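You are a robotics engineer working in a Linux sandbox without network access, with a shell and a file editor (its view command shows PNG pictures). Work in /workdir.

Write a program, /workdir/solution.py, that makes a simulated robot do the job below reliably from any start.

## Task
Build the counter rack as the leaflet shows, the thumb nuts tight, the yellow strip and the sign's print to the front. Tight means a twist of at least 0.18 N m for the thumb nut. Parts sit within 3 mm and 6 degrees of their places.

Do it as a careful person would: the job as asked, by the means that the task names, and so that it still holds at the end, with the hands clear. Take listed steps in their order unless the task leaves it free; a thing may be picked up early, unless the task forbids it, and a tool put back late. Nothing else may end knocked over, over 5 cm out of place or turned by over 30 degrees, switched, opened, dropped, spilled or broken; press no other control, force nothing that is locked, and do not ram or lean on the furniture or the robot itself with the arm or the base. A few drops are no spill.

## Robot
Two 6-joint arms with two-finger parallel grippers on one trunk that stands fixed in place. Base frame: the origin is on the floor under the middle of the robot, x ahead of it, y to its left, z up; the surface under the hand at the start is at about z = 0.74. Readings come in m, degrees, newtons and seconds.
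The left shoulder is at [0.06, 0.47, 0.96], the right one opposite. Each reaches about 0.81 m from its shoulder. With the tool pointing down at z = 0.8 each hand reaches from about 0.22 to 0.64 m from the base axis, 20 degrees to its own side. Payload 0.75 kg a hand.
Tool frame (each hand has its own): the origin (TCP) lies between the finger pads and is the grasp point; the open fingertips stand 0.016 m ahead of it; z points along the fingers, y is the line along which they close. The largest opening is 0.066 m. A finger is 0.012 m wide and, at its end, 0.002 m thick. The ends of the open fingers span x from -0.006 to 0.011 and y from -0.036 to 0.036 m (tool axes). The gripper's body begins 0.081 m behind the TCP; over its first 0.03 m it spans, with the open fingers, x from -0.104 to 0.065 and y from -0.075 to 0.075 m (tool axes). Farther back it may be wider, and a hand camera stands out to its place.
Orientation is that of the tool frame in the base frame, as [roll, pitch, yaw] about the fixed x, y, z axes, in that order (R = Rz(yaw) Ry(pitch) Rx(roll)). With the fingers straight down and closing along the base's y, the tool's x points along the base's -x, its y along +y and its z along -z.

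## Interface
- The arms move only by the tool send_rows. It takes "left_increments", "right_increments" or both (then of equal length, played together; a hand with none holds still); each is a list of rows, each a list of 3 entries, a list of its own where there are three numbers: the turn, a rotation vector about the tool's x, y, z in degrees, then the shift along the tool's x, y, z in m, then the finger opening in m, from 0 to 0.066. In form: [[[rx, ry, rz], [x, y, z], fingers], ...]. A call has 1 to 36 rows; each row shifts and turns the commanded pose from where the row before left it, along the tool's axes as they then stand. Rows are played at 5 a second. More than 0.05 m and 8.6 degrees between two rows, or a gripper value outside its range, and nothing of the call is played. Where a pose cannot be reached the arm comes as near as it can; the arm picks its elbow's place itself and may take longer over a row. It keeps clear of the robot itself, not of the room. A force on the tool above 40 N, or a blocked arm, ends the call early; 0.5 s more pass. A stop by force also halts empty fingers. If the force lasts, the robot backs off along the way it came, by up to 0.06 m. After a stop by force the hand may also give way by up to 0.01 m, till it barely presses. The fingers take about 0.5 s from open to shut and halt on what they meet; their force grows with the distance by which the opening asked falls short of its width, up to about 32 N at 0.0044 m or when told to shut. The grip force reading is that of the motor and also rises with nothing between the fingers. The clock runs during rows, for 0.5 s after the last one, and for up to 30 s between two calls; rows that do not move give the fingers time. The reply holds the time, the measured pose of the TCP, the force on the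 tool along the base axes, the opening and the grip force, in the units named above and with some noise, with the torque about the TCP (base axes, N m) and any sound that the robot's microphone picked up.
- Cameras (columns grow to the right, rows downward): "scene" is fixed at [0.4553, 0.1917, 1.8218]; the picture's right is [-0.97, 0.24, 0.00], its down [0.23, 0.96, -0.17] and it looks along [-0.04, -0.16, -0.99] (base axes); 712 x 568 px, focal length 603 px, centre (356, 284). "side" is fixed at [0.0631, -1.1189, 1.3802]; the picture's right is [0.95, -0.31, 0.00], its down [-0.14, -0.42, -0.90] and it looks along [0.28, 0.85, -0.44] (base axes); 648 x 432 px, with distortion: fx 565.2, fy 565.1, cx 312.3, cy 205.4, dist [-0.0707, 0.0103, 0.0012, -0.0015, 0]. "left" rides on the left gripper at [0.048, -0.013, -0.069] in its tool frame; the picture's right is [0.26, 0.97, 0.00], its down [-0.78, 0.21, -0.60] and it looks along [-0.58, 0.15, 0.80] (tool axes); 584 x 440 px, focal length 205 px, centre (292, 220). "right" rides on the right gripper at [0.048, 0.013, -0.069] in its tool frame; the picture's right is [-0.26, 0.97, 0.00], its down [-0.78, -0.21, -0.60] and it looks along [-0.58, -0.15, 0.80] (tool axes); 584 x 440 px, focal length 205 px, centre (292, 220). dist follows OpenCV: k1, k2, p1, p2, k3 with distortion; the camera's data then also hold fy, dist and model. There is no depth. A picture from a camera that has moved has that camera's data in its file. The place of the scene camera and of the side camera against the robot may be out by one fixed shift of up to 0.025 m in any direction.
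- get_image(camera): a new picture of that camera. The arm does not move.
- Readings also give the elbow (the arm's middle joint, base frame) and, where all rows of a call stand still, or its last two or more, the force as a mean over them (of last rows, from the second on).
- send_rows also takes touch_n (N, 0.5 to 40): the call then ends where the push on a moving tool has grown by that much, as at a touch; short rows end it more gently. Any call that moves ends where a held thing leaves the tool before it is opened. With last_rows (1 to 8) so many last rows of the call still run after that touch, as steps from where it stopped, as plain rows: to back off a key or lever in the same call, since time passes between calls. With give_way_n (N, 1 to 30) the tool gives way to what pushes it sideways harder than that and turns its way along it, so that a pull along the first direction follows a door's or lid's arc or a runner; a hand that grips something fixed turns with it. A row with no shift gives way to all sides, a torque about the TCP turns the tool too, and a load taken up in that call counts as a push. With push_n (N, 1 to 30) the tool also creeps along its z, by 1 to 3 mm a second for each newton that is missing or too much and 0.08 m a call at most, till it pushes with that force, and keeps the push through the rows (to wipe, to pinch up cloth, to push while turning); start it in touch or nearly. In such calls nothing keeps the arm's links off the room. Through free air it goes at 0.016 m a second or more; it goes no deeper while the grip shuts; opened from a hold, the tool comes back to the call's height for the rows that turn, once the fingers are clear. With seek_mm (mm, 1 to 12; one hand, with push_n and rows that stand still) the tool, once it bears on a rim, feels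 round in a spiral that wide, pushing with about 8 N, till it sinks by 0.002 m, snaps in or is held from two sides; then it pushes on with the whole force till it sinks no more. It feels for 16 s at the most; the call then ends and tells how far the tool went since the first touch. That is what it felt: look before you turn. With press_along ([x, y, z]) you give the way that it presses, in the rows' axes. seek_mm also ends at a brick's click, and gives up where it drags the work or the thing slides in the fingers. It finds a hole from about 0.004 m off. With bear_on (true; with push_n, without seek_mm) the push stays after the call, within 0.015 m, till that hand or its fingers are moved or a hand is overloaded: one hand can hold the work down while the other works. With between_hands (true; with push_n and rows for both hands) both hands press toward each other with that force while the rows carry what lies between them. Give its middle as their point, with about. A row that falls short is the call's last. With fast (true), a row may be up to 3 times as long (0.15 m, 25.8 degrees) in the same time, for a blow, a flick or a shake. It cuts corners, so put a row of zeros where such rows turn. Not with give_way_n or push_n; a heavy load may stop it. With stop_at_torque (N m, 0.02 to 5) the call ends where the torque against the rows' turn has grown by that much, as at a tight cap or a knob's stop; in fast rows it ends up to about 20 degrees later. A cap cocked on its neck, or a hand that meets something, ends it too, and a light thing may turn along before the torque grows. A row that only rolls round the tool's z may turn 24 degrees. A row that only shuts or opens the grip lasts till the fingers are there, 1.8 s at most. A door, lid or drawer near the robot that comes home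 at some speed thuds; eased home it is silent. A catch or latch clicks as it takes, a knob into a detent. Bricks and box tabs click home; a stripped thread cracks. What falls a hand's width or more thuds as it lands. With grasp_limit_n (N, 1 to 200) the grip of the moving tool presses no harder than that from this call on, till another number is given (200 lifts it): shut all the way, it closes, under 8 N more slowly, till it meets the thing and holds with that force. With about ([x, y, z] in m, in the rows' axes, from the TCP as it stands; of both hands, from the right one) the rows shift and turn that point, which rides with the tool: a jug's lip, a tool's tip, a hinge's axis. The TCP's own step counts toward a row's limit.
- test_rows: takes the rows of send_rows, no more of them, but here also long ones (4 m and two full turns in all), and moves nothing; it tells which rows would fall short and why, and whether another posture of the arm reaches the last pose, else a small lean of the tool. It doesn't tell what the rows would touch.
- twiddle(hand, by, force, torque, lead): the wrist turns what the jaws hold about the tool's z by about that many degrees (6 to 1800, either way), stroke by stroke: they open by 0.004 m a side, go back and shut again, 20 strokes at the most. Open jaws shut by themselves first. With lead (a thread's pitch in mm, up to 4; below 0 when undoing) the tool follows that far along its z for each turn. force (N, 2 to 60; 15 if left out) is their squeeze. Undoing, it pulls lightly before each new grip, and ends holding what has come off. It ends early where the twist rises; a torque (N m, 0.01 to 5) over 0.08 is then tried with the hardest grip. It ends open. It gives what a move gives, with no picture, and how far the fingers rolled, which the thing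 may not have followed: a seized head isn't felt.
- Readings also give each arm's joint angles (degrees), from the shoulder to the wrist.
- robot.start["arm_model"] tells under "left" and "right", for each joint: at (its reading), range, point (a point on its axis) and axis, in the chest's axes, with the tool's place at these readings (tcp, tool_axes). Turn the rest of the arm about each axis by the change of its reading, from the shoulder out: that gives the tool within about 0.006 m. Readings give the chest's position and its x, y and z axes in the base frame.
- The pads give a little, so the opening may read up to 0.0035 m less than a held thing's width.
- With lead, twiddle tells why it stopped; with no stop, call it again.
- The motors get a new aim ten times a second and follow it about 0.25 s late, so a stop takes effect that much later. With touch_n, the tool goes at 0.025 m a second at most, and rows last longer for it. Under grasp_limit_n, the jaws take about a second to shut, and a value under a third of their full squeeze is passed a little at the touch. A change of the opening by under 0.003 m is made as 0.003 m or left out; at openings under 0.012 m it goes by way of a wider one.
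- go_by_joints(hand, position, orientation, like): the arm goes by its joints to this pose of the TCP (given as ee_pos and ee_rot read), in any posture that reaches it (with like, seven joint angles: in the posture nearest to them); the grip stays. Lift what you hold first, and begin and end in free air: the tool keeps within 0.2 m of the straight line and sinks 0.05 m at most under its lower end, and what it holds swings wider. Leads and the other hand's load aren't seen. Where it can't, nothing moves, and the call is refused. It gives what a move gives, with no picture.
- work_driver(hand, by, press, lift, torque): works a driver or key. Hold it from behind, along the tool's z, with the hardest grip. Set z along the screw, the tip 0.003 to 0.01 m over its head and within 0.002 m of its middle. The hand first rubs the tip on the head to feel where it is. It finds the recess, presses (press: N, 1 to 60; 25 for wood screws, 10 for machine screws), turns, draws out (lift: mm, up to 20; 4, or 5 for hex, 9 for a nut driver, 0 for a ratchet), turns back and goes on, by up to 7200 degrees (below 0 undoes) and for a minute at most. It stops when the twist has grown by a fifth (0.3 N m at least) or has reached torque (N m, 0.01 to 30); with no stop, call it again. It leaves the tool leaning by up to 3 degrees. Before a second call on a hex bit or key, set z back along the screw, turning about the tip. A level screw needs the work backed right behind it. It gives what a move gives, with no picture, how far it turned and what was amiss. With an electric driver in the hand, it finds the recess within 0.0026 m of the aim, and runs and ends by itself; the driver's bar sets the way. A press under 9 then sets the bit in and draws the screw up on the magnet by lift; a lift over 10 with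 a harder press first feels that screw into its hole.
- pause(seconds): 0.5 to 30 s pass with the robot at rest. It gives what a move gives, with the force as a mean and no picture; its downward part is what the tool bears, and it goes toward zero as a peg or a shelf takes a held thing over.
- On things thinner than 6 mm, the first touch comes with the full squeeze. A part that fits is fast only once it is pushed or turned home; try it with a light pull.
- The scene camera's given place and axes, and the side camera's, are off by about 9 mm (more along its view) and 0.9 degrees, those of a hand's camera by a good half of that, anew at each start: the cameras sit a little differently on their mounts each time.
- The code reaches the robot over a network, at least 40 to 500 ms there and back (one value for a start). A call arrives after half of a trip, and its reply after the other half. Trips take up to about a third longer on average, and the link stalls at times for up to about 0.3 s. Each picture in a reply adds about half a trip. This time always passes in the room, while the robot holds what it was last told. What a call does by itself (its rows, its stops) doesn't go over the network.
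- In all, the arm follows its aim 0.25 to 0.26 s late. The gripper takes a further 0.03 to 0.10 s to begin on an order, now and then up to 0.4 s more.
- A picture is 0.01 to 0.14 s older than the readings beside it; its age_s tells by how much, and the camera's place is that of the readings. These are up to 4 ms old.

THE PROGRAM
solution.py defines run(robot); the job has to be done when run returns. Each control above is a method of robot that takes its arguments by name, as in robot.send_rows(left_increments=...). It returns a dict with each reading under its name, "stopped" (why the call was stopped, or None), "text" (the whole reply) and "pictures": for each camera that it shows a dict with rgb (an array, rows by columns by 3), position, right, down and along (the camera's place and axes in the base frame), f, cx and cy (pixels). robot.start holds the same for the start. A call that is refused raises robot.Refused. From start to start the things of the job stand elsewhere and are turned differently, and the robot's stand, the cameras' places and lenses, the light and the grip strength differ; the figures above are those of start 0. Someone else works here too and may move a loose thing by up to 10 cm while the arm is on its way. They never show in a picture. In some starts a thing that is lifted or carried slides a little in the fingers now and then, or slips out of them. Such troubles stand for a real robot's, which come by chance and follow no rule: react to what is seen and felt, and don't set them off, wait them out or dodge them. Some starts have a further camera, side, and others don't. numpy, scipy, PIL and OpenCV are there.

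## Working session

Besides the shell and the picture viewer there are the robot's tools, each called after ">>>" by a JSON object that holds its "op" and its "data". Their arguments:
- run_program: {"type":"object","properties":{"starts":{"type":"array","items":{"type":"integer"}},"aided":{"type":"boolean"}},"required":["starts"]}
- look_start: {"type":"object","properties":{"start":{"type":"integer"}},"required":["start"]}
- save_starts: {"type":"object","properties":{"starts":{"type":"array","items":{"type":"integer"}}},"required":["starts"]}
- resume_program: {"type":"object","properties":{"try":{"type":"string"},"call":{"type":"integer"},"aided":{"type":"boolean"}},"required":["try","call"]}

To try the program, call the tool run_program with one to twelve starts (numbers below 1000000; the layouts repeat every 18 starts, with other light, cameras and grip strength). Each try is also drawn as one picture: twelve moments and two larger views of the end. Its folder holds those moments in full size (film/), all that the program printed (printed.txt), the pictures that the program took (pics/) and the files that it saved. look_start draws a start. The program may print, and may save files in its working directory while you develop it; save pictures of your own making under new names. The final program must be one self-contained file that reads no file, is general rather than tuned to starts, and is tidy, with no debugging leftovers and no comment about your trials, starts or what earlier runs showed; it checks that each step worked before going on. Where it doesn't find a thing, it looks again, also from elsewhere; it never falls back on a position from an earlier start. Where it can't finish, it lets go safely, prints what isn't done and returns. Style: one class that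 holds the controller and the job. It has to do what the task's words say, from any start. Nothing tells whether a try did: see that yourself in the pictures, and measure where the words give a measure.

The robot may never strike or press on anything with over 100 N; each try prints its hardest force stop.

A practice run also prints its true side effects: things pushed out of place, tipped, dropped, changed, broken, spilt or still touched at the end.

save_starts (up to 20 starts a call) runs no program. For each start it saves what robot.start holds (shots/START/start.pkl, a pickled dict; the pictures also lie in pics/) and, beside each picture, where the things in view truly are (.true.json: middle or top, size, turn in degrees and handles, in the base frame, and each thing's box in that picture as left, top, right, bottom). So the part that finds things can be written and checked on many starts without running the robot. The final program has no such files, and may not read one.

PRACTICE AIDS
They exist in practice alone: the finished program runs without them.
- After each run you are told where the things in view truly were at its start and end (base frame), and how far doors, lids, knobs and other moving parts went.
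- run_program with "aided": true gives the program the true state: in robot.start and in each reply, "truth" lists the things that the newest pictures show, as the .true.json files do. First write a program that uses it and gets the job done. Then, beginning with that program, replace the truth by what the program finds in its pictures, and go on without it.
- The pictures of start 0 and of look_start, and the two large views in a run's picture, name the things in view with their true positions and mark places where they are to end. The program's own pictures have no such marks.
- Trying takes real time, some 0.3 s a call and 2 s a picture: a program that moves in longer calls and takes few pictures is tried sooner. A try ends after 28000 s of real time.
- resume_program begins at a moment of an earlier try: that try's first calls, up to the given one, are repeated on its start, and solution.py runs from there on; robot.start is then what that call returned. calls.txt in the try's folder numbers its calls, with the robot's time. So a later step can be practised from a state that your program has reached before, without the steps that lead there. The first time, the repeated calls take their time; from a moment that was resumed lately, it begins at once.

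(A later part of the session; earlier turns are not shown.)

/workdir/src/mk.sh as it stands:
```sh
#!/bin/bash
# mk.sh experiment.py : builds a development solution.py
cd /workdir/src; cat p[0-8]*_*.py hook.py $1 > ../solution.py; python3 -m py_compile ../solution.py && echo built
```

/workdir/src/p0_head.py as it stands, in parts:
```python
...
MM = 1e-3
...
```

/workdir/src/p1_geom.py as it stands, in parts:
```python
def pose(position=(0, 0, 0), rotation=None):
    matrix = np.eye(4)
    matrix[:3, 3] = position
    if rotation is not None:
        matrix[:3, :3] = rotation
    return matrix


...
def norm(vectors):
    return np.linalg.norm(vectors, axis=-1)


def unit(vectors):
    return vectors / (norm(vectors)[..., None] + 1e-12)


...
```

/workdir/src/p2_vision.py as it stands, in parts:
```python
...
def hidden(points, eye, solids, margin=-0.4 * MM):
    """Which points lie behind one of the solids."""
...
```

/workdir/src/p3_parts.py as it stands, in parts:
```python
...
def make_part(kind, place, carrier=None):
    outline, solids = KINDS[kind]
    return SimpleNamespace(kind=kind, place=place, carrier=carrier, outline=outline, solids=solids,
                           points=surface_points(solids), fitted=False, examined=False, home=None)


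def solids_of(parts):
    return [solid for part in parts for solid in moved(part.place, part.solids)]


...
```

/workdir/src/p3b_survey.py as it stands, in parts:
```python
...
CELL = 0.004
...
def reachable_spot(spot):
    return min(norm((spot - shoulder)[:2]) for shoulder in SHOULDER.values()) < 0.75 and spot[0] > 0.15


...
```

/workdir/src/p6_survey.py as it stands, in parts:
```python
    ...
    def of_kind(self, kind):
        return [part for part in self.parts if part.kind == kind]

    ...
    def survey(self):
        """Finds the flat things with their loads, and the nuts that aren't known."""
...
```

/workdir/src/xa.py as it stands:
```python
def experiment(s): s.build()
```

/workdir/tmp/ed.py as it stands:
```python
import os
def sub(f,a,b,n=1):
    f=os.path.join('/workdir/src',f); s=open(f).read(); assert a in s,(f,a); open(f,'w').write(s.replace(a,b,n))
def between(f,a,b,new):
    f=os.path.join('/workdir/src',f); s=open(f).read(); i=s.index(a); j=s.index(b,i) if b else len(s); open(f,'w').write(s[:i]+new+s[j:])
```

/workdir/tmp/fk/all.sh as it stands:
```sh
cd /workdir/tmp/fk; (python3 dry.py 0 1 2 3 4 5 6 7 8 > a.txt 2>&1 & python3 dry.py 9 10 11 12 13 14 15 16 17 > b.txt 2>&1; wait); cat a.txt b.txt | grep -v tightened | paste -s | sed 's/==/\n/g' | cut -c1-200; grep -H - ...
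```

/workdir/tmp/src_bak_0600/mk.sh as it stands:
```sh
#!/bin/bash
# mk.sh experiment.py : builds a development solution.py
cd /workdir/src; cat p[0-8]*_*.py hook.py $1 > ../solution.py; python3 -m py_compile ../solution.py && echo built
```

```bash
cd /workdir/tmp; python3 - <<'EOF'
exec(open('ed.py').read())
between('p6_survey.py','''            known = solids_of(self.of_kind("nut")''','''    def survey(''','''            known = solids_of(self.of_kind("nut") + [self.sign, self.leaflet])
            on_table = view.hand or norm((self.table_top - spot)[:, :2]).min() < CELL
            if (len(self.of_kind("nut")) < 4 and 0.015 < size < 0.05 and on_table and reachable_spot(spot)
                    and all(norm(spot - other) > 0.015 for other in self.not_nuts)
                    and not hidden((middle + 0.02 * unit(middle - eye))[None], eye, known, 6 * MM)[0]):
                self.parts.append(make_part("nut", pose(spot)))

''')
EOF
cd /workdir/src; ./mk.sh xa.py; bash /workdir/tmp/fk/all.sh 2>&1 | tail -20 | cut -c1-200; grep -h "PICK nut" /workdir/tmp/fk/{0,11}/log.txt | cut -c1-170
```

```text
built

 layout 0	The rack is built.	calls 583 t 1307 cpu 41	
 layout 1	The rack is built.	calls 528 t 1179 cpu 26	
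 layout 2	The rack is built.	calls 549 t 1233 cpu 30	
 layout 3	The rack is built.	calls 527 t 1176 cpu 19	
 layout 4	The rack is built.	calls 530 t 1201 cpu 30	
 layout 5	The rack is built.	calls 527 t 1171 cpu 23	
 layout 6	The rack is built.	calls 527 t 1180 cpu 27	
 layout 7	The rack is built.	calls 528 t 1185 cpu 20	
 layout 8	The rack is built.	calls 551 t 1243 cpu 36	
 layout 9	The rack is built.	calls 530 t 1192 cpu 26	
 layout 10	The rack is built.	calls 527 t 1180 cpu 24	
 layout 11	The rack is built.	calls 546 t 1219 cpu 38	
 layout 12	The rack is built.	calls 528 t 1179 cpu 21	
 layout 13	The rack is built.	calls 545 t 1210 cpu 19	
 layout 14	The rack is built.	calls 552 t 1237 cpu 29	
 layout 15	The rack is built.	calls 527 t 1172 cpu 22	
 layout 16	The rack is built.	calls 527 t 1176 cpu 20	
 layout 17	The rack is built.	calls 527 t 1173 cpu 26
[9] PICK nut right cost 1.1 lean 16 0 [ 52.  49.  73. -10.  71. -33.] [ -6.  29. 111.   0.  39.  24.] to [ 0.4228 -0.5004  0.7533]
[27] PICK nut right cost 3.6 lean 40 50 [-12.  53.  75.  11.  91.  14.] [  -5.   64.   53.   20.  109. -157.] to [ 0.484 -0.444  0.74 ]
[57] PICK nut right cost 3.8 lean 40 50 [-11.  34. 115.  33.  65.  26.] [ 11.  66.  51. -36.  99. 137.] to [ 0.5396 -0.4948  0.7533]
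[75] PICK nut right cost 3.9 lean 40 50 [-22.  42. 100.  57.  49.  55.] [ -16.   62.   57.   23.  106. -154.] to [ 0.484 -0.508  0.74 ]
[277] PICK nut right cost 0.8 lean 10 10 [ 32.  28. 109.  14.  39. -69.] [61. 41. 55. -7. 77. 48.] to [0.352 0.012 0.884]
[297] PICK nut left cost 0.2 lean 0 0 [-57.  42.  53.   0.  85. -57.] [-43.  39.  58.  -0.  84.  17.] to [0.45  0.107 0.89 ]
[355] PICK nut right cost 0.7 lean 10 10 [ 29.  22. 120.   0.  28.  -2.] [61. 41. 55. -7. 77. 48.] to [0.352 0.012 0.884]
[376] PICK nut left cost 0.2 lean 0 0 [-57.  42.  53.   0.  85. -57.] [-51.  25.  82.  -0.  74.  69.] to [0.354 0.107 0.89 ]
[434] PICK nut right cost 0.4 lean 0 0 [  4.  32. 102.   0.  46.   4.] [ 45.  44.  49.  -0.  87. -15.] to [ 0.45  -0.083  0.89 ]
[494] PICK nut right cost 0.1 lean 0 0 [ -5.  32. 102.   0.  46.  -5.] [ 53.  28.  76.  -0.  76. -67.] to [ 0.354 -0.083  0.89 ]
[9] PICK nut right cost 5.2 lean 35 55 [ 55.  60.  55. -36.  75. -67.] [ -33.   43.  108.   46.   73. -155.] to [ 0.388  -0.5232  0.7533]
[27] PICK nut right cost 4.2 lean 45 45 [ 19.  35. 120. -52.  57. 151.] [ -4.  55.  70.  -3. 100.  -3.] to [ 0.436 -0.508  0.74 ]
[239] PICK nut right cost 1.0 lean 0 0 [ 34.  39.  87.   0.  54. 109.] [  59.   48.   42.   -0.   90. -106.] to [0.353 0.012 0.884]
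[260] PICK nut left cost 0.2 lean 0 0 [-57.  42.  53.   0.  85. -57.] [-43.  39.  57.  -0.  84.  17.] to [0.451 0.107 0.89 ]
[318] PICK nut right cost 0.7 lean 10 10 [ 27.  28. 108.   1.  34.  -4.] [61. 41. 55. -7. 77. 47.] to [0.353 0.012 0.884]
[339] PICK nut left cost 0.3 lean 0 0 [-57.  42.  53.   0.  85. -57.] [-51.  25.  82.  -0.  74.  69.] to [0.355 0.107 0.89 ]
[397] PICK nut right cost 0.5 lean 0 0 [ -6.  26. 114.   0.  40.  -6.] [ 45.  44.  49.  -0.  88. -15.] to [ 0.451 -0.083  0.89 ]
[457] PICK nut right cost 0.1 lean 0 0 [ 17.  29. 107.   0.  45.   2.] [ 53.  29.  75.  -0.  76. -67.] to [ 0.355 -0.083  0.89 ]
```

>>> {"op": "run_program", "data": {"starts": [29,66,71,72,47,56,44,55,58,60,61,50], "aided": true}}

```text
start 29: the program ran to its end; ended at 1829 s after 782 calls; force stops 0; side effects: none; picture: runs/036_start29/film.png
truly, at the start (base frame, m): rack base middle [0.427, 0.042, 0.759], turned -81.0 degrees; top pan middle [0.43, 0.382, 0.751], turned -90.0 degrees; rack post middle [0.533, -0.171, 0.819], turned -90.0 degrees; rack post middle [0.533, -0.227, 0.819], turned -90.0 degrees; rack post middle [0.533, -0.283, 0.819], turned -90.0 degrees; rack post middle [0.533, -0.339, 0.819], turned -90.0 degrees; wire guard middle [0.569, 0.359, 0.779], turned -86.0 degrees; price sign middle [0.622, 0.363, 0.787], turned -86.0 degrees; thumb nut middle [0.465, -0.094, 0.755], turned -103.0 degrees; thumb nut middle [0.456, -0.203, 0.765], turned -153.0 degrees; thumb nut middle [0.446, -0.271, 0.765], turned -99.0 degrees; thumb nut middle [0.45, -0.352, 0.765], turned 78.0 degrees; post board middle [0.488, -0.255, 0.752], turned -90.0 degrees; sign board middle [0.594, 0.361, 0.757], turned -86.0 degrees
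truly, at the end (base frame, m): rack base middle [0.399, 0.016, 0.759], turned -90.0 degrees; top pan middle [0.399, 0.014, 0.892], turned -89.0 degrees; rack post middle [0.446, 0.111, 0.825], turned 3.0 degrees; rack post middle [0.351, 0.11, 0.825], turned -22.0 degrees; rack post middle [0.448, -0.078, 0.825], turned -128.0 degrees; rack post middle [0.352, -0.08, 0.825], turned -49.0 degrees; wire guard middle [0.332, 0.015, 0.785], turned -90.0 degrees; price sign middle [0.469, 0.015, 0.921], turned -89.0 degrees; thumb nut middle [0.352, -0.08, 0.899], turned -76.0 degrees; thumb nut middle [0.446, 0.111, 0.899], turned 3.0 degrees; thumb nut middle [0.351, 0.11, 0.899], turned -97.0 degrees; thumb nut middle [0.448, -0.078, 0.899], turned 76.0 degrees
nut 1: the nut doesn't slip onto the stud
The rack is built.
real 2754 cpu 278 calls 782

start 66: the program ran to its end; ended at 678 s after 311 calls; force stops 0; side effects: none; picture: runs/036_start66/film.png
truly, at the start (base frame, m): rack base middle [0.488, 0.03, 0.759], turned -90.0 degrees; top pan middle [0.423, 0.391, 0.751], turned -86.0 degrees; rack post middle [0.533, -0.171, 0.819], turned -90.0 degrees; rack post middle [0.533, -0.227, 0.819], turned -90.0 degrees; rack post middle [0.533, -0.283, 0.819], turned -90.0 degrees; rack post middle [0.533, -0.339, 0.819], turned -90.0 degrees; wire guard middle [0.558, 0.31, 0.779], turned -90.0 degrees; price sign middle [0.611, 0.31, 0.787], turned -90.0 degrees; thumb nut middle [0.406, -0.144, 0.765], turned -22.0 degrees; thumb nut middle [0.447, -0.202, 0.765], turned -75.0 degrees; thumb nut middle [0.463, -0.274, 0.765], turned -175.0 degrees; thumb nut middle [0.456, -0.362, 0.765], turned 25.0 degrees; post board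 middle [0.488, -0.255, 0.752], turned -90.0 degrees
truly, at the end (base frame, m): rack base middle [0.388, 0.009, 0.759], turned -91.0 degrees; top pan middle [0.441, 0.391, 0.756], turned -84.0 degrees; rack post middle [0.437, 0.103, 0.825], turned 15.0 degrees; rack post middle [0.341, 0.104, 0.825], turned -2.0 degrees; rack post middle [0.435, -0.087, 0.825], turned -106.0 degrees; rack post middle [0.339, -0.085, 0.825], turned -60.0 degrees; wire guard middle [0.321, 0.01, 0.785], turned -91.0 degrees; price sign middle [0.611, 0.31, 0.787], turned -90.0 degrees; thumb nut middle [0.427, -0.574, 0.755], turned -80.0 degrees; thumb nut middle [0.447, -0.202, 0.765], turned -75.0 degrees; thumb nut middle [0.463, -0.274, 0.765], turned -175.0 degrees; thumb nut middle [0.456, -0.362, 0.765], turned 25.0 degrees
the top pan: stopped in row 4 (left hand): the held thing left the tool; the commanded pose is now the measured one
the top pan: there is no grip for the pan
the top pan: there is no grip for the pan
the top pan: there is no grip for the pan
the top pan: there is no grip for the pan
Not done: the top pan, nut 1, nut 2, nut 3, nut 4, the sign
real 1039 cpu 145 calls 311

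start 71: the program ran to its end; ended at 2184 s after 785 calls; force stops 0; side effects: none; picture: runs/036_start71/film.png
truly, at the start (base frame, m): rack base middle [0.488, 0.03, 0.759], turned -90.0 degrees; top pan middle [0.416, 0.344, 0.751], turned -88.0 degrees; rack post middle [0.523, -0.179, 0.819], turned -91.0 degrees; rack post middle [0.523, -0.235, 0.819], turned -91.0 degrees; rack post middle [0.522, -0.291, 0.819], turned -91.0 degrees; rack post middle [0.522, -0.347, 0.819], turned -91.0 degrees; wire guard middle [0.581, 0.381, 0.779], turned -111.0 degrees; price sign middle [0.631, 0.361, 0.787], turned -111.0 degrees; thumb nut middle [0.427, -0.185, 0.765], turned -128.0 degrees; thumb nut middle [0.438, -0.234, 0.765], turned 89.0 degrees; thumb nut middle [0.437, -0.29, 0.765], turned 89.0 degrees; thumb nut middle [0.437, -0.346, 0.765], turned 89.0 degrees; post board middle [0.478, -0.262, 0.752], turned -91.0 degrees; sign board middle [0.605, 0.372, 0.757], turned -111.0 degrees
truly, at the end (base frame, m): rack base middle [0.401, 0.004, 0.759], turned -90.0 degrees; top pan middle [0.401, 0.004, 0.892], turned -90.0 degrees; rack post middle [0.448, 0.098, 0.825], turned -10.0 degrees; rack post middle [0.353, 0.098, 0.825], turned -25.0 degrees; rack post middle [0.448, -0.091, 0.825], turned -130.0 degrees; rack post middle [0.354, -0.09, 0.825], turned -108.0 degrees; wire guard middle [0.332, 0.003, 0.785], turned -90.0 degrees; price sign middle [0.473, 0.004, 0.922], turned -90.0 degrees; thumb nut middle [0.355, -0.089, 0.9], turned -16.0 degrees; thumb nut middle [0.448, 0.098, 0.899], turned 13.0 degrees; thumb nut middle [0.353, 0.098, 0.899], turned -87.0 degrees; thumb nut middle [0.448, -0.091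, 0.9], turned 71.0 degrees
the base: the base isn't where it was
The rack is built.
real 3155 cpu 207 calls 785

start 72: the program ran to its end; ended at 262 s after 67 calls; force stops 0; side effects: none; picture: runs/036_start72/film.png
truly, at the start (base frame, m): rack base middle [0.438, 0.03, 0.759], turned -90.0 degrees; top pan middle [0.345, 0.331, 0.751], turned 97.0 degrees; rack post middle [0.483, -0.171, 0.819], turned -90.0 degrees; rack post middle [0.483, -0.227, 0.819], turned -90.0 degrees; rack post middle [0.483, -0.283, 0.819], turned -90.0 degrees; rack post middle [0.483, -0.339, 0.819], turned -90.0 degrees; wire guard middle [0.502, 0.315, 0.779], turned -97.0 degrees; price sign middle [0.554, 0.308, 0.787], turned -97.0 degrees; thumb nut middle [0.377, -0.127, 0.757], turned -148.0 degrees; thumb nut middle [0.398, -0.227, 0.765], turned 90.0 degrees; thumb nut middle [0.398, -0.283, 0.765], turned 90.0 degrees; thumb nut middle [0.359, -0.423, 0.755], turned 85.0 degrees; post board middle [0.438, -0.255, 0.752], turned -90.0 degrees; counter rack leaflet middle [0.748, 0.03, 0.873], turned -90.0 degrees
truly, at the end (base frame, m): rack base middle [0.438, 0.03, 0.759], turned -90.0 degrees; top pan middle [0.345, 0.331, 0.751], turned 97.0 degrees; rack post middle [0.483, -0.171, 0.819], turned -90.0 degrees; rack post middle [0.483, -0.227, 0.819], turned -90.0 degrees; rack post middle [0.483, -0.283, 0.819], turned -90.0 degrees; rack post middle [0.483, -0.339, 0.819], turned -90.0 degrees; wire guard middle [0.502, 0.315, 0.779], turned -97.0 degrees; price sign middle [0.554, 0.308, 0.787], turned -97.0 degrees; thumb nut middle [0.377, -0.127, 0.757], turned -148.0 degrees; thumb nut middle [0.398, -0.227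, 0.765], turned 90.0 degrees; thumb nut middle [0.398, -0.283, 0.765], turned 90.0 degrees; thumb nut middle [0.359, -0.423, 0.755], turned 85.0 degrees
finding the parts: the pan isn't found
finding the parts: the pan isn't found
finding the parts: the pan isn't found
finding the parts: the pan isn't found
finding the parts: the pan isn't found
Not done: finding the parts, sorting the nuts, the base, the guard, post 1, post 2, post 3, post 4, the top pan, nut 1, nut 2, nut 3, nut 4, the sign
real 457 cpu 102 calls 67

start 47: the program ran to its end; ended at 1646 s after 707 calls; force stops 0; side effects: none; picture: runs/036_start47/film.png
truly, at the start (base frame, m): rack base middle [0.427, 0.042, 0.759], turned -81.0 degrees; top pan middle [0.43, 0.382, 0.751], turned -90.0 degrees; rack post middle [0.533, -0.171, 0.819], turned -90.0 degrees; rack post middle [0.533, -0.227, 0.819], turned -90.0 degrees; rack post middle [0.533, -0.283, 0.819], turned -90.0 degrees; rack post middle [0.533, -0.339, 0.819], turned -90.0 degrees; wire guard middle [0.569, 0.359, 0.779], turned -86.0 degrees; price sign middle [0.622, 0.363, 0.787], turned -86.0 degrees; thumb nut middle [0.465, -0.094, 0.755], turned -103.0 degrees; thumb nut middle [0.456, -0.203, 0.765], turned -153.0 degrees; thumb nut middle [0.446, -0.271, 0.765], turned -99.0 degrees; thumb nut middle [0.45, -0.352, 0.765], turned 78.0 degrees; post board middle [0.488, -0.255, 0.752], turned -90.0 degrees
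truly, at the end (base frame, m): rack base middle [0.4, 0.019, 0.759], turned -89.0 degrees; top pan middle [0.401, 0.018, 0.892], turned -90.0 degrees; rack post middle [0.447, 0.115, 0.825], turned -3.0 degrees; rack post middle [0.352, 0.113, 0.825], turned -25.0 degrees; rack post middle [0.45, -0.075, 0.825], turned -106.0 degrees; rack post middle [0.353, -0.076, 0.825], turned -91.0 degrees; wire guard middle [0.333, 0.018, 0.785], turned -89.0 degrees; price sign middle [0.472, 0.019, 0.921], turned -89.0 degrees; thumb nut middle [0.45, -0.075, 0.899], turned -43.0 degrees; thumb nut middle [0.447, 0.115, 0.899], turned 134.0 degrees; thumb nut middle [0.352, 0.113, 0.899], turned 155.0 degrees; thumb nut middle [0.353, -0.076, 0.899], turned 119.0 degrees
nut 1: the nut doesn't meet the stud
nut 2: the top pan isn't where it was
The rack is built.
real 2517 cpu 252 calls 707

start 56: the program ran to its end; ended at 1604 s after 674 calls; force stops 0; side effects: none; picture: runs/036_start56/film.png
truly, at the start (base frame, m): rack base middle [0.468, 0.025, 0.759], turned 90.0 degrees; top pan middle [0.458, 0.314, 0.751], turned -104.0 degrees; rack post middle [0.582, -0.176, 0.819], turned -90.0 degrees; rack post middle [0.582, -0.232, 0.819], turned -90.0 degrees; rack post middle [0.582, -0.287, 0.819], turned -90.0 degrees; rack post middle [0.581, -0.343, 0.819], turned -90.0 degrees; wire guard middle [0.619, 0.36, 0.779], turned -94.0 degrees; price sign middle [0.672, 0.356, 0.787], turned -94.0 degrees; thumb nut middle [0.515, -0.172, 0.765], turned 161.0 degrees; thumb nut middle [0.497, -0.231, 0.765], turned 90.0 degrees; thumb nut middle [0.504, -0.28, 0.765], turned -108.0 degrees; thumb nut middle [0.503, -0.358, 0.765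], turned -37.0 degrees
truly, at the end (base frame, m): rack base middle [0.412, 0.007, 0.759], turned -90.0 degrees; top pan middle [0.413, 0.007, 0.892], turned -90.0 degrees; rack post middle [0.46, 0.102, 0.825], turned -17.0 degrees; rack post middle [0.365, 0.102, 0.825], turned -21.0 degrees; rack post middle [0.459, -0.087, 0.825], turned 66.0 degrees; rack post middle [0.363, -0.088, 0.825], turned -56.0 degrees; wire guard middle [0.344, 0.008, 0.785], turned -90.0 degrees; price sign middle [0.484, 0.006, 0.921], turned -90.0 degrees; thumb nut middle [0.459, -0.087, 0.899], turned 13.0 degrees; thumb nut middle [0.46, 0.102, 0.899], turned -28.0 degrees; thumb nut middle [0.365, 0.102, 0.899], turned 111.0 degrees; thumb nut middle [0.363, -0.088, 0.899], turned -15.0 degrees
sorting the nuts: a nut isn't where it was
The rack is built.
real 2483 cpu 201 calls 674

start 44: the program ran to its end; ended at 1817 s after 698 calls; force stops 0; side effects: none; picture: runs/036_start44/film.png
truly, at the start (base frame, m): rack base middle [0.479, 0.029, 0.759], turned 100.0 degrees; top pan middle [0.459, 0.332, 0.751], turned 77.0 degrees; rack post middle [0.583, -0.171, 0.819], turned -90.0 degrees; rack post middle [0.583, -0.227, 0.819], turned -90.0 degrees; rack post middle [0.583, -0.283, 0.819], turned -90.0 degrees; rack post middle [0.583, -0.339, 0.819], turned -90.0 degrees; wire guard middle [0.608, 0.31, 0.779], turned -90.0 degrees; price sign middle [0.661, 0.31, 0.787], turned -90.0 degrees; thumb nut middle [0.498, -0.171, 0.765], turned 90.0 degrees; thumb nut middle [0.498, -0.227, 0.765], turned 90.0 degrees; thumb nut middle [0.498, -0.283, 0.765], turned 90.0 degrees; thumb nut middle [0.498, -0.339, 0.765], turned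 90.0 degrees; post board middle [0.538, -0.255, 0.752], turned -90.0 degrees; sign board middle [0.633, 0.31, 0.757], turned -90.0 degrees
truly, at the end (base frame, m): rack base middle [0.406, 0.007, 0.759], turned -90.0 degrees; top pan middle [0.407, 0.006, 0.892], turned -90.0 degrees; rack post middle [0.454, 0.101, 0.825], turned -17.0 degrees; rack post middle [0.358, 0.101, 0.825], turned -24.0 degrees; rack post middle [0.454, -0.088, 0.825], turned -123.0 degrees; rack post middle [0.358, -0.087, 0.825], turned -26.0 degrees; wire guard middle [0.338, 0.006, 0.785], turned -90.0 degrees; price sign middle [0.478, 0.006, 0.921], turned -90.0 degrees; thumb nut middle [0.455, -0.088, 0.899], turned -83.0 degrees; thumb nut middle [0.454, 0.101, 0.899], turned -11.0 degrees; thumb nut middle [0.358, 0.101, 0.9], turned -77.0 degrees; thumb nut middle [0.358, -0.087, 0.9], turned 163.0 degrees
sorting the nuts: a nut isn't where it was
The rack is built.
real 2660 cpu 226 calls 698

start 55: the program ran to its end; ended at 2044 s after 873 calls; force stops 0; side effects: none; picture: runs/036_start55/film.png
truly, at the start (base frame, m): rack base middle [0.488, 0.03, 0.759], turned -90.0 degrees; top pan middle [0.409, 0.32, 0.751], turned -104.0 degrees; rack post middle [0.533, -0.171, 0.819], turned -90.0 degrees; rack post middle [0.533, -0.227, 0.819], turned -90.0 degrees; rack post middle [0.533, -0.283, 0.819], turned -90.0 degrees; rack post middle [0.533, -0.339, 0.819], turned -90.0 degrees; wire guard middle [0.558, 0.31, 0.779], turned -90.0 degrees; price sign middle [0.611, 0.31, 0.787], turned -90.0 degrees; thumb nut middle [0.468, -0.172, 0.765], turned -110.0 degrees; thumb nut middle [0.464, -0.222, 0.765], turned 63.0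 degrees; thumb nut middle [0.448, -0.283, 0.765], turned 90.0 degrees; thumb nut middle [0.448, -0.339, 0.765], turned 90.0 degrees; post board middle [0.488, -0.255, 0.752], turned -90.0 degrees; sign board middle [0.583, 0.31, 0.757], turned -90.0 degrees
truly, at the end (base frame, m): rack base middle [0.407, 0.008, 0.759], turned -92.0 degrees; top pan middle [0.406, 0.009, 0.892], turned -92.0 degrees; rack post middle [0.459, 0.102, 0.825], turned -3.0 degrees; rack post middle [0.363, 0.105, 0.825], turned -28.0 degrees; rack post middle [0.452, -0.087, 0.825], turned -159.0 degrees; rack post middle [0.355, -0.085, 0.825], turned -73.0 degrees; wire guard middle [0.341, 0.011, 0.785], turned -92.0 degrees; price sign middle [0.477, 0.006, 0.921], turned -92.0 degrees; thumb nut middle [0.363, 0.104, 0.899], turned -55.0 degrees; thumb nut middle [0.459, 0.102, 0.899], turned -22.0 degrees; thumb nut middle [0.355, -0.085, 0.899], turned 141.0 degrees; thumb nut middle [0.452, -0.087, 0.899], turned 50.0 degrees
nut 2: stopped in row 3 (left hand): the held thing left the tool; the commanded pose is now the measured one
nut 3: the nut doesn't stay on the stud
nut 3: there is no grip for a nut
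nut 3: the nut isn't where it was
The rack is built.
real 3304 cpu 329 calls 873

start 58: the program ran to its end; ended at 1557 s after 647 calls; force stops 0; side effects: none; picture: runs/036_start58/film.png
truly, at the start (base frame, m): rack base middle [0.355, 0.111, 0.759], turned -88.0 degrees; top pan middle [0.331, 0.383, 0.751], turned -93.0 degrees; rack post middle [0.433, -0.121, 0.819], turned -90.0 degrees; rack post middle [0.433, -0.177, 0.819], turned -90.0 degrees; rack post middle [0.433, -0.233, 0.819], turned -90.0 degrees; rack post middle [0.433, -0.289, 0.819], turned -90.0 degrees; wire guard middle [0.488, 0.435, 0.779], turned -100.0 degrees; price sign middle [0.54, 0.425, 0.787], turned -100.0 degrees; thumb nut middle [0.357, -0.111, 0.765], turned 81.0 degrees; thumb nut middle [0.365, -0.184, 0.765], turned 111.0 degrees; thumb nut middle [0.348, -0.233, 0.765], turned 90.0 degrees; thumb nut middle [0.348, -0.289, 0.765], turned 90.0 degrees; post board middle [0.388, -0.205, 0.752], turned -90.0 degrees; sign board middle [0.512, 0.43, 0.757], turned -100.0 degrees; counter rack leaflet middle [0.698, 0.08, 0.873], turned -90.0 degrees
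truly, at the end (base frame, m): rack base middle [0.322, 0.081, 0.759], turned -89.0 degrees; top pan middle [0.323, 0.081, 0.892], turned -88.0 degrees; rack post middle [0.367, 0.177, 0.825], turned 127.0 degrees; rack post middle [0.272, 0.175, 0.825], turned 55.0 degrees; rack post middle [0.372, -0.012, 0.825], turned -156.0 degrees; rack post middle [0.276, -0.014, 0.825], turned -75.0 degrees; price sign middle [0.394, 0.082, 0.921], turned -88.0 degrees; thumb nut middle [0.276, -0.014, 0.899], turned -108.0 degrees; thumb nut middle [0.272, 0.175, 0.899], turned 23.0 degrees; thumb nut middle [0.367, 0.177, 0.899], turned 59.0 degrees; thumb nut middle [0.372, -0.012, 0.899], turned 73.0 degrees; sign board middle [0.519, 0.43, 0.757], turned -100.0 degrees
nut 1: the nut isn't where it was
The rack is built.
real 2396 cpu 186 calls 647

start 60: the program ran to its end; ended at 1653 s after 680 calls; force stops 0; side effects: none; picture: runs/036_start60/film.png
truly, at the start (base frame, m): rack base middle [0.404, 0.092, 0.759], turned -91.0 degrees; top pan middle [0.359, 0.409, 0.751], turned -79.0 degrees; rack post middle [0.472, -0.122, 0.819], turned -87.0 degrees; rack post middle [0.476, -0.177, 0.819], turned -87.0 degrees; rack post middle [0.479, -0.233, 0.819], turned -87.0 degrees; rack post middle [0.482, -0.289, 0.819], turned -87.0 degrees; wire guard middle [0.522, 0.411, 0.779], turned -87.0 degrees; price sign middle [0.575, 0.414, 0.787], turned -87.0 degrees; thumb nut middle [0.388, -0.126, 0.765], turned 93.0 degrees; thumb nut middle [0.391, -0.182, 0.765], turned 93.0 degrees; thumb nut middle [0.394, -0.238, 0.765], turned 93.0 degrees; thumb nut middle [0.417, -0.31, 0.765], turned -112.0 degrees; post board middle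 [0.432, -0.208, 0.752], turned -87.0 degrees; sign board middle [0.547, 0.413, 0.757], turned -87.0 degrees
truly, at the end (base frame, m): rack base middle [0.343, 0.062, 0.759], turned -94.0 degrees; top pan middle [0.344, 0.062, 0.892], turned -94.0 degrees; rack post middle [0.397, 0.153, 0.825], turned -8.0 degrees; rack post middle [0.302, 0.159, 0.825], turned 23.0 degrees; rack post middle [0.385, -0.036, 0.825], turned -130.0 degrees; rack post middle [0.289, -0.03, 0.825], turned -82.0 degrees; wire guard middle [0.275, 0.066, 0.785], turned -93.0 degrees; price sign middle [0.415, 0.057, 0.921], turned -94.0 degrees; thumb nut middle [0.289, -0.03, 0.899], turned -23.0 degrees; thumb nut middle [0.397, 0.153, 0.899], turned 5.0 degrees; thumb nut middle [0.302, 0.159, 0.899], turned -49.0 degrees; thumb nut middle [0.385, -0.036, 0.899], turned 38.0 degrees
sorting the nuts: a nut isn't where it was
The rack is built.
real 2514 cpu 231 calls 680

start 61: the program ran to its end; ended at 1556 s after 625 calls; force stops 0; side effects: none; picture: runs/036_start61/film.png
truly, at the start (base frame, m): rack base middle [0.488, 0.08, 0.759], turned -90.0 degrees; top pan middle [0.391, 0.353, 0.751], turned -89.0 degrees; rack post middle [0.52, -0.119, 0.819], turned -87.0 degrees; rack post middle [0.523, -0.175, 0.819], turned -87.0 degrees; rack post middle [0.526, -0.23, 0.819], turned -87.0 degrees; rack post middle [0.528, -0.286, 0.819], turned -87.0 degrees; wire guard middle [0.587, 0.402, 0.779], turned -75.0 degrees; price sign middle [0.638, 0.416, 0.787], turned -75.0 degrees; thumb nut middle [0.435, -0.123, 0.765], turned 93.0 degrees; thumb nut middle [0.438, -0.179, 0.765], turned 93.0 degrees; thumb nut middle [0.457, -0.237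, 0.765], turned 117.0 degrees; thumb nut middle [0.444, -0.291, 0.765], turned 93.0 degrees; post board middle [0.479, -0.205, 0.752], turned -87.0 degrees
truly, at the end (base frame, m): rack base middle [0.358, 0.053, 0.759], turned -90.0 degrees; top pan middle [0.358, 0.051, 0.892], turned -90.0 degrees; rack post middle [0.405, 0.149, 0.825], turned -15.0 degrees; rack post middle [0.31, 0.147, 0.825], turned -16.0 degrees; rack post middle [0.406, -0.041, 0.825], turned -91.0 degrees; rack post middle [0.31, -0.043, 0.825], turned -19.0 degrees; wire guard middle [0.288, 0.053, 0.785], turned -90.0 degrees; price sign middle [0.429, 0.053, 0.921], turned -89.0 degrees; thumb nut middle [0.31, -0.043, 0.899], turned 4.0 degrees; thumb nut middle [0.405, 0.149, 0.899], turned -7.0 degrees; thumb nut middle [0.31, 0.147, 0.899], turned 157.0 degrees; thumb nut middle [0.406, -0.041, 0.899], turned 100.0 degrees
The rack is built.
real 2387 cpu 187 calls 625

start 50: the program ran to its end; ended at 1295 s after 532 calls; force stops 0; side effects: none; picture: runs/036_start50/film.png
truly, at the start (base frame, m): rack base middle [0.488, 0.13, 0.759], turned -90.0 degrees; top pan middle [0.421, 0.465, 0.751], turned -87.0 degrees; rack post middle [0.533, -0.071, 0.819], turned -90.0 degrees; rack post middle [0.533, -0.127, 0.819], turned -90.0 degrees; rack post middle [0.533, -0.183, 0.819], turned -90.0 degrees; rack post middle [0.533, -0.239, 0.819], turned -90.0 degrees; wire guard middle [0.554, 0.407, 0.779], turned -93.0 degrees; price sign middle [0.607, 0.404, 0.787], turned -93.0 degrees; thumb nut middle [0.45, -0.048, 0.765], turned 50.0 degrees; thumb nut middle [0.448, -0.127, 0.765], turned 90.0 degrees; thumb nut middle [0.448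, -0.183, 0.765], turned 90.0 degrees; thumb nut middle [0.448, -0.239, 0.765], turned 90.0 degrees; post board middle [0.488, -0.155, 0.752], turned -90.0 degrees; sign board middle [0.579, 0.406, 0.757], turned -93.0 degrees
truly, at the end (base frame, m): rack base middle [0.351, 0.097, 0.759], turned -89.0 degrees; top pan middle [0.352, 0.098, 0.892], turned -89.0 degrees; rack post middle [0.398, 0.193, 0.825], turned 131.0 degrees; rack post middle [0.301, 0.192, 0.825], turned -10.0 degrees; rack post middle [0.4, 0.003, 0.825], turned -89.0 degrees; rack post middle [0.304, 0.001, 0.825], turned -45.0 degrees; wire guard middle [0.282, 0.097, 0.785], turned -89.0 degrees; price sign middle [0.606, 0.404, 0.787], turned -93.0 degrees; thumb nut middle [0.301, 0.192, 0.899], turned -159.0 degrees; thumb nut middle [0.398, 0.193, 0.899], turned 21.0 degrees; thumb nut middle [0.448, -0.183, 0.765], turned 90.0 degrees; thumb nut middle [0.379, 0.003, 0.897], turned 123.0 degrees
nut 3: the nut doesn't stay on the stud
nut 3: there is no grip for a nut
nut 3: there is no grip for a nut
nut 3: there is no grip for a nut
nut 3: there is no grip for a nut
Not done: nut 3, nut 4, the sign
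real 1902 cpu 235 calls 532
```

```bash
cd /workdir/runs; for r in 50 55; do echo == $r; sed -n '/===== nut 3/,$p' 036_start$r/log.txt | grep -v "regrip\|twist" | cut -c1-190 | sed '/FAULT/q' | tail -22; done
```

```text
== 50
[483]   held [-0.9 -0.1 -0.2 -0.8 -0.1  0. ] open 0.0263 [([0.451, -0.236, 0.785], 90.0, 0, [0.769, 0.8])]
[487]   fit ['right'] nut 23 0.96 strain 1.0 [-1.6 -0.2 -0.2 -0.4  1.4  0. ] sd [0.6 0.3 0.8]
[487]   fit ['right'] pan 168 0.72 strain 1.8 [-3.2 -1.   2.8 -0.3  0.1  0.6] sd [0.2 0.2 0.6]
[487]   stud [-0.9 -2.   0. ]
[491] settle right True 3 [-0.2  1.2 -3.9] -> [-0.2 -0.4  1.5] [-0.3 -0.  -0. ]
[492] LOWER 1 of 2 2.1 F [13.6, 20.6, 2.3]
[493] DIP top [392.3   3.9 894.8] rest [0.1 2.7 4.4] F [13.6, 20.6, 2.3] (array([ 90.7,  38.4, 175. ]), 'tilt', 3, 'yaw', -166, [0.899, 0.932])
[496]   fit ['right'] nut 22 0.96 strain 1.1 [-1.6 -0.1 -0.2 -0.3  1.6 -0. ] sd [0.6 0.3 0.8]
[496]   fit ['right'] pan 194 0.75 strain 1.0 [ 0.1  0.2 -0.  -0.3 -0.1  0.1] sd [0.2 0.2 0.6]
[496]   stud [-2.6 -3.4  0. ]
[499] settle right True 2 [ 0.4 -0.4  4. ] -> [ 0.4  0.3 -0.2] [-0.  -0.1 -0.1]
[500] LOWER 1 of 1 6.2 F [13.1, 20.7, 2.6]
[501] DIP top [397.1  -1.  899.2] rest [ 1.2  0.1 -1.4] F [13.1, 20.7, 2.6] (array([ 98.8,  44.3, 174. ]), 'tilt', 3, 'yaw', -167, [0.898, 0.93])
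[504]   fit ['right'] nut 22 0.96 strain 1.0 [-1.6 -0.1 -0.2 -0.2  1.5  0. ] sd [0.6 0.3 0.8]
[504]   fit ['right'] pan 187 0.71 strain 0.5 [-0.1 -0.2 -0.6 -0.1 -0.1  0. ] sd [0.3 0.2 0.8]
[504]   stud [-2.7 -3.6  0. ]
[507] settle right True 2 [ 0.5 -0.4 -0.8] -> [ 0.3 -0.   0. ] [-0.1 -0.1 -0.2]
[508] LOWER 1 of 1 7.6 F [12.9, 19.3, 1.4]
[509] DIP top [396.8  -1.  899.2] rest [ 0.5  0.  -2.6] F [12.9, 19.3, 1.4] (array([ 98.8,  43.3, 173. ]), 'tilt', 3, 'yaw', -166, [0.897, 0.929])
[512]   fit ['right'] nut 3 0.07 strain 1.3 [-0.5 -1.9  0.2  0.  -0.  -0. ] sd [1.1 0.6 1.4]
[512]   fit ['right'] nut 1 0.03 strain 0.3 [-0.4  0.2  0.2  0.  -0.   0. ] sd [1.2 1.3 1.4]
[512] FAULT the nut doesn't stay on the stud ['fit_nut', 'start_nut']
== 55
[605] DIP top [447.4 -90.5 892.8] rest [1.1 2.7 0.6] F [7.8, 3.1, 22.3] (array([ 91.5,  49.9, 165. ]), 'tilt', 1, 'yaw', -164, [0.89, 0.921])
[608]   fit ['right'] nut 26 1.0 strain 1.8 [-1.2  1.3  0.4  2.2 -0.3 -0.1] sd [0.6 0.3 0.8]
[608]   fit ['right'] pan 183 0.74 strain 0.5 [-0.2 -0.1 -0.1 -0.  -0.1 -0.2] sd [0.1 0.2 0.3]
[608]   stud [1.8 2.  0. ]
[611] settle right True 2 [-4.1  2.9  0.3] -> [-0.1  0.2 -0.2] [-0.2 -0.1  0. ]
[612] LOWER 1 of 1 1.7 F [10.0, 7.5, 23.8]
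[613] DIP top [446.2 -87.3 892.8] rest [2.4 5.7 3.2] F [10.0, 7.5, 23.8] (array([ 87.6,  48.6, 169. ]), 'tilt', 14, 'yaw', -161, [0.889, 0.929])
[616]   fit ['right'] nut 7 0.27 strain 1.1 [-1.1  0.8  0.5  0.9  0.3 -0.1] sd [1.1 0.5 0.9]
[616]   fit ['right'] nut 22 0.81 strain 1.3 [ 4.3  1.  -1.5  2.  -6.  -0.1] sd [1.  0.3 1.4]
[616]   fit ['right'] nut 22 0.81 strain 2.0 [ 4.2  1.1  3.8  1.8 -7.1 -0.1] sd [1.1 0.4 1.4]
[616]   fit ['right'] nut 10 0.36 strain 0.9 [-0.3  0.9 -0.2  1.3 -3.5 -0.1] sd [1.4 0.5 2.5]
[616]   fit ['right'] nut 11 0.37 strain 0.9 [-2.2  1.1 -0.5  1.5 -1.  -0.1] sd [1.4 0.5 2.6]
[616]   fit ['right'] nut 6 0.17 strain 0.3 [ 1.3  0.2 -0.3  0.2 -1.5 -0. ] sd [2.4 1.1 2.6]
[616]   fit ['right'] pan 185 0.73 strain 0.3 [ 0.   0.3 -0.2  0.   0.   0.3] sd [0.1 0.2 0.3]
[616]   stud [2.2 1.4 0. ]
[619] settle right True 2 [-2.6  1.3 -1.3] -> [ 0.4  0.1 -1.4] [0.1 0.1 0.3]
[620] LOWER 1 of 1 8.4 F [6.0, 9.4, 15.7]
[621] DIP top [448.4 -89.8 892.8] rest [ 2.4  5.2 -4.7] F [6.0, 9.4, 15.7] (array([ 88.3,  54.7, 164. ]), 'tilt', 46, 'yaw', -150, [0.879, 0.929])
[622] EXTRA send_rows {'right hand out of reach, approached as far as the arm can': "row 1 (row 1: the arm can't take that pose from this posture; short by 0.0 m and 4.0 degrees)"}
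[624]   fit ['right'] nut 15 0.36 strain 0.8 [-1.  -0.5  0.5  0.   0.  -0. ] sd [1.  0.3 0.9]
[624]   fit ['right'] nut 16 0.38 strain 0.8 [-1.  -0.5  0.5 -0.   0.  -0. ] sd [1.  0.3 0.9]
[624] FAULT the nut doesn't stay on the stud ['fit_nut', 'start_nut']
```

```bash
cd /workdir/runs; for r in 29 47; do echo == $r; sed -n '/===== nut 1/,/===== nut 3/p' 036_start$r/log.txt | grep  "stud\|DIP\|FAULT\|=====" | cut -c1-170 | head -34; done
```

```text
== 29
[335] ===== nut 1 t 756.0 cpu 217
[365]   stud [-1.6  2.   0. ]
[370] DIP top [445.3 118.6 894.1] rest [ 1.6 -0.7 -2.4] F [9.2, -8.0, 14.5] (array([-100.9,   53.2,  169. ]), 'tilt', 1, 'yaw', 133, [0.894, 0.925])
[373]   stud [-0.8  1.1  0. ]
[377] DIP top [439.5 114.4 891.7] rest [ 2.3 -1.5 -0.2] F [10.4, -9.8, 17.9] (array([-95.9,  48.3, 169. ]), 'tilt', 1, 'yaw', 133, [0.894, 0.925])
[380]   stud [-0.6  0.8  0. ]
[385] DIP top [439.9 113.8 891.7] rest [ 1.5 -2.4 -0. ] F [9.1, -9.4, 18.4] (array([-95.9,  48.3, 165. ]), 'tilt', 2, 'yaw', 132, [0.89, 0.921])
[388]   stud [0.6 1.7 0. ]
[391] DIP top [440.1 115.4 891.7] rest [ 3.4 -3.1  4.1] F [10.4, -9.1, 21.1] (array([-95.9,  50.3, 170. ]), 'tilt', 2, 'yaw', 132, [0.893, 0.926])
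[394]   stud [1.6 0.6 0. ]
[400] DIP top [438.1 114.9 891.7] rest [ 2.1 -2.8 -0.3] F [8.6, -8.0, 17.9] (array([-94.,  50., 165.]), 'tilt', 1, 'yaw', 131, [0.89, 0.921])
[403]   stud [ 2.4 -0.7  0. ]
[408] DIP top [439.4 115.  891.7] rest [ 3.  -3.8 -0.2] F [8.9, -8.4, 18.4] (array([-94.9,  48.4, 165. ]), 'tilt', 2, 'yaw', 132, [0.889, 0.922])
[411]   stud [ 1.4 -0.1  0. ]
[414] DIP top [438.2 113.8 891.7] rest [ 4.7 -4.   3.4] F [9.4, -7.9, 19.0] (array([-93.9,  49.4, 170. ]), 'tilt', 5, 'yaw', 132, [0.893, 0.926])
[417]   stud [1.2 0.9 0. ]
[420] DIP top [438.1 115.9 891.7] rest [ 2.4 -3.2 -0.5] F [5.5, -4.7, 15.9] (array([-95.,  51., 165.]), 'tilt', 1, 'yaw', 131, [0.89, 0.921])
[423]   stud [2.4 1.1 0. ]
[427] DIP top [440.  114.  891.7] rest [ 3.8 -4.2  3.3] F [9.3, -7.4, 18.6] (array([-92.,  53., 170.]), 'tilt', 1, 'yaw', 131, [0.894, 0.925])
[427] FAULT the nut doesn't slip onto the stud ['fit_nut', 'start_nut', 'slip_on']
[454]   stud [1.4 0.8 0. ]
[458] DIP top [444.6 119.1 893.8] rest [ 2.2 -2.3 -2.8] F [10.2, -9.4, 16.1] (array([-100.,   56.,  169.]), 'tilt', 1, 'yaw', 131, [0.894, 0.925])
[461]   stud [2.1 0.5 0. ]
[465] DIP top [439.5 115.2 891. ] rest [ 1.9 -1.7  0.3] F [4.2, -6.1, 12.6] (array([-95.1,  51.7, 169. ]), 'tilt', 2, 'yaw', 130, [0.894, 0.925])
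[468]   stud [2.3 0.2 0. ]
[472] DIP top [439.5 115.1 891. ] rest [ 0.2 -1.7 -3.8] F [9.6, -8.9, 16.9] (array([-95.1,  50.7, 165. ]), 'tilt', 0, 'yaw', 130, [0.89, 0.921])
[516] ===== nut 2 t 1153.0 cpu 244
[548]   stud [1.1 0.4 0. ]
[553] DIP top [350.  111.1 892.9] rest [ 1.  -1.1 -1.5] F [3.0, -4.5, 16.3] (array([-91., -40., 169.]), 'tilt', 0, 'yaw', 36, [0.894, 0.925])
[556]   stud [ 0.8 -1.5  0. ]
[559] DIP top [343.2 112.6 891.4] rest [ 0.1 -0.5 -4.3] F [2.5, -4.0, 16.5] (array([-94., -46., 165.]), 'tilt', 1, 'yaw', 36, [0.89, 0.921])
[604] ===== nut 3 t 1373.1 cpu 254
== 47
[314] ===== nut 1 t 695.3 cpu 199
[345]   stud [3.4 0.8 0. ]
[354] DIP top [451.9 121.8 893.5] rest [  0.    0.6 -10.2] F [3.5, -2.6, 4.7] (array([-99. ,  58.7, 160. ]), 'tilt', 1, 'yaw', -94, [0.884, 0.916])
[354] FAULT the nut doesn't meet the stud ['fit_nut', 'start_nut', 'slip_on']
[361]   stud [-1.8  0.3  0. ]
[366] DIP top [446.3 120.8 893. ] rest [ 2.4 -1.4 -4. ] F [10.7, -9.9, 17.0] (array([-100.,   52.,  169.]), 'tilt', 2, 'yaw', -93, [0.893, 0.925])
[369]   stud [-0.1 -1.8  0. ]
[372] DIP top [441.2 116.1 889.2] rest [ 1.2 -0.6 -4.1] F [8.0, -6.3, 13.2] (array([-94.2,  48.7, 165. ]), 'tilt', 1, 'yaw', -94, [0.89, 0.921])
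[418] ===== nut 2 t 943.3 cpu 213
[451] FAULT the top pan isn't where it was ['fit_nut', 'start_nut', 'slip_on', 'sight_stud']
[458]   stud [-1.9 -1.3  0. ]
[464] DIP top [349.9 119.1 894.3] rest [ 0.9 -0.9 -1.5] F [4.2, -5.2, 14.4] (array([-98., -43., 169.]), 'tilt', 0, 'yaw', -69, [0.894, 0.925])
[467]   stud [-0.9 -1.8  0. ]
[471] DIP top [345.4 114.8 892.7] rest [ 1.5 -1.6 -4. ] F [5.4, -6.1, 17.3] (array([-93., -46., 165.]), 'tilt', 2, 'yaw', -69, [0.889, 0.921])
[517] ===== nut 3 t 1179.3 cpu 226
```

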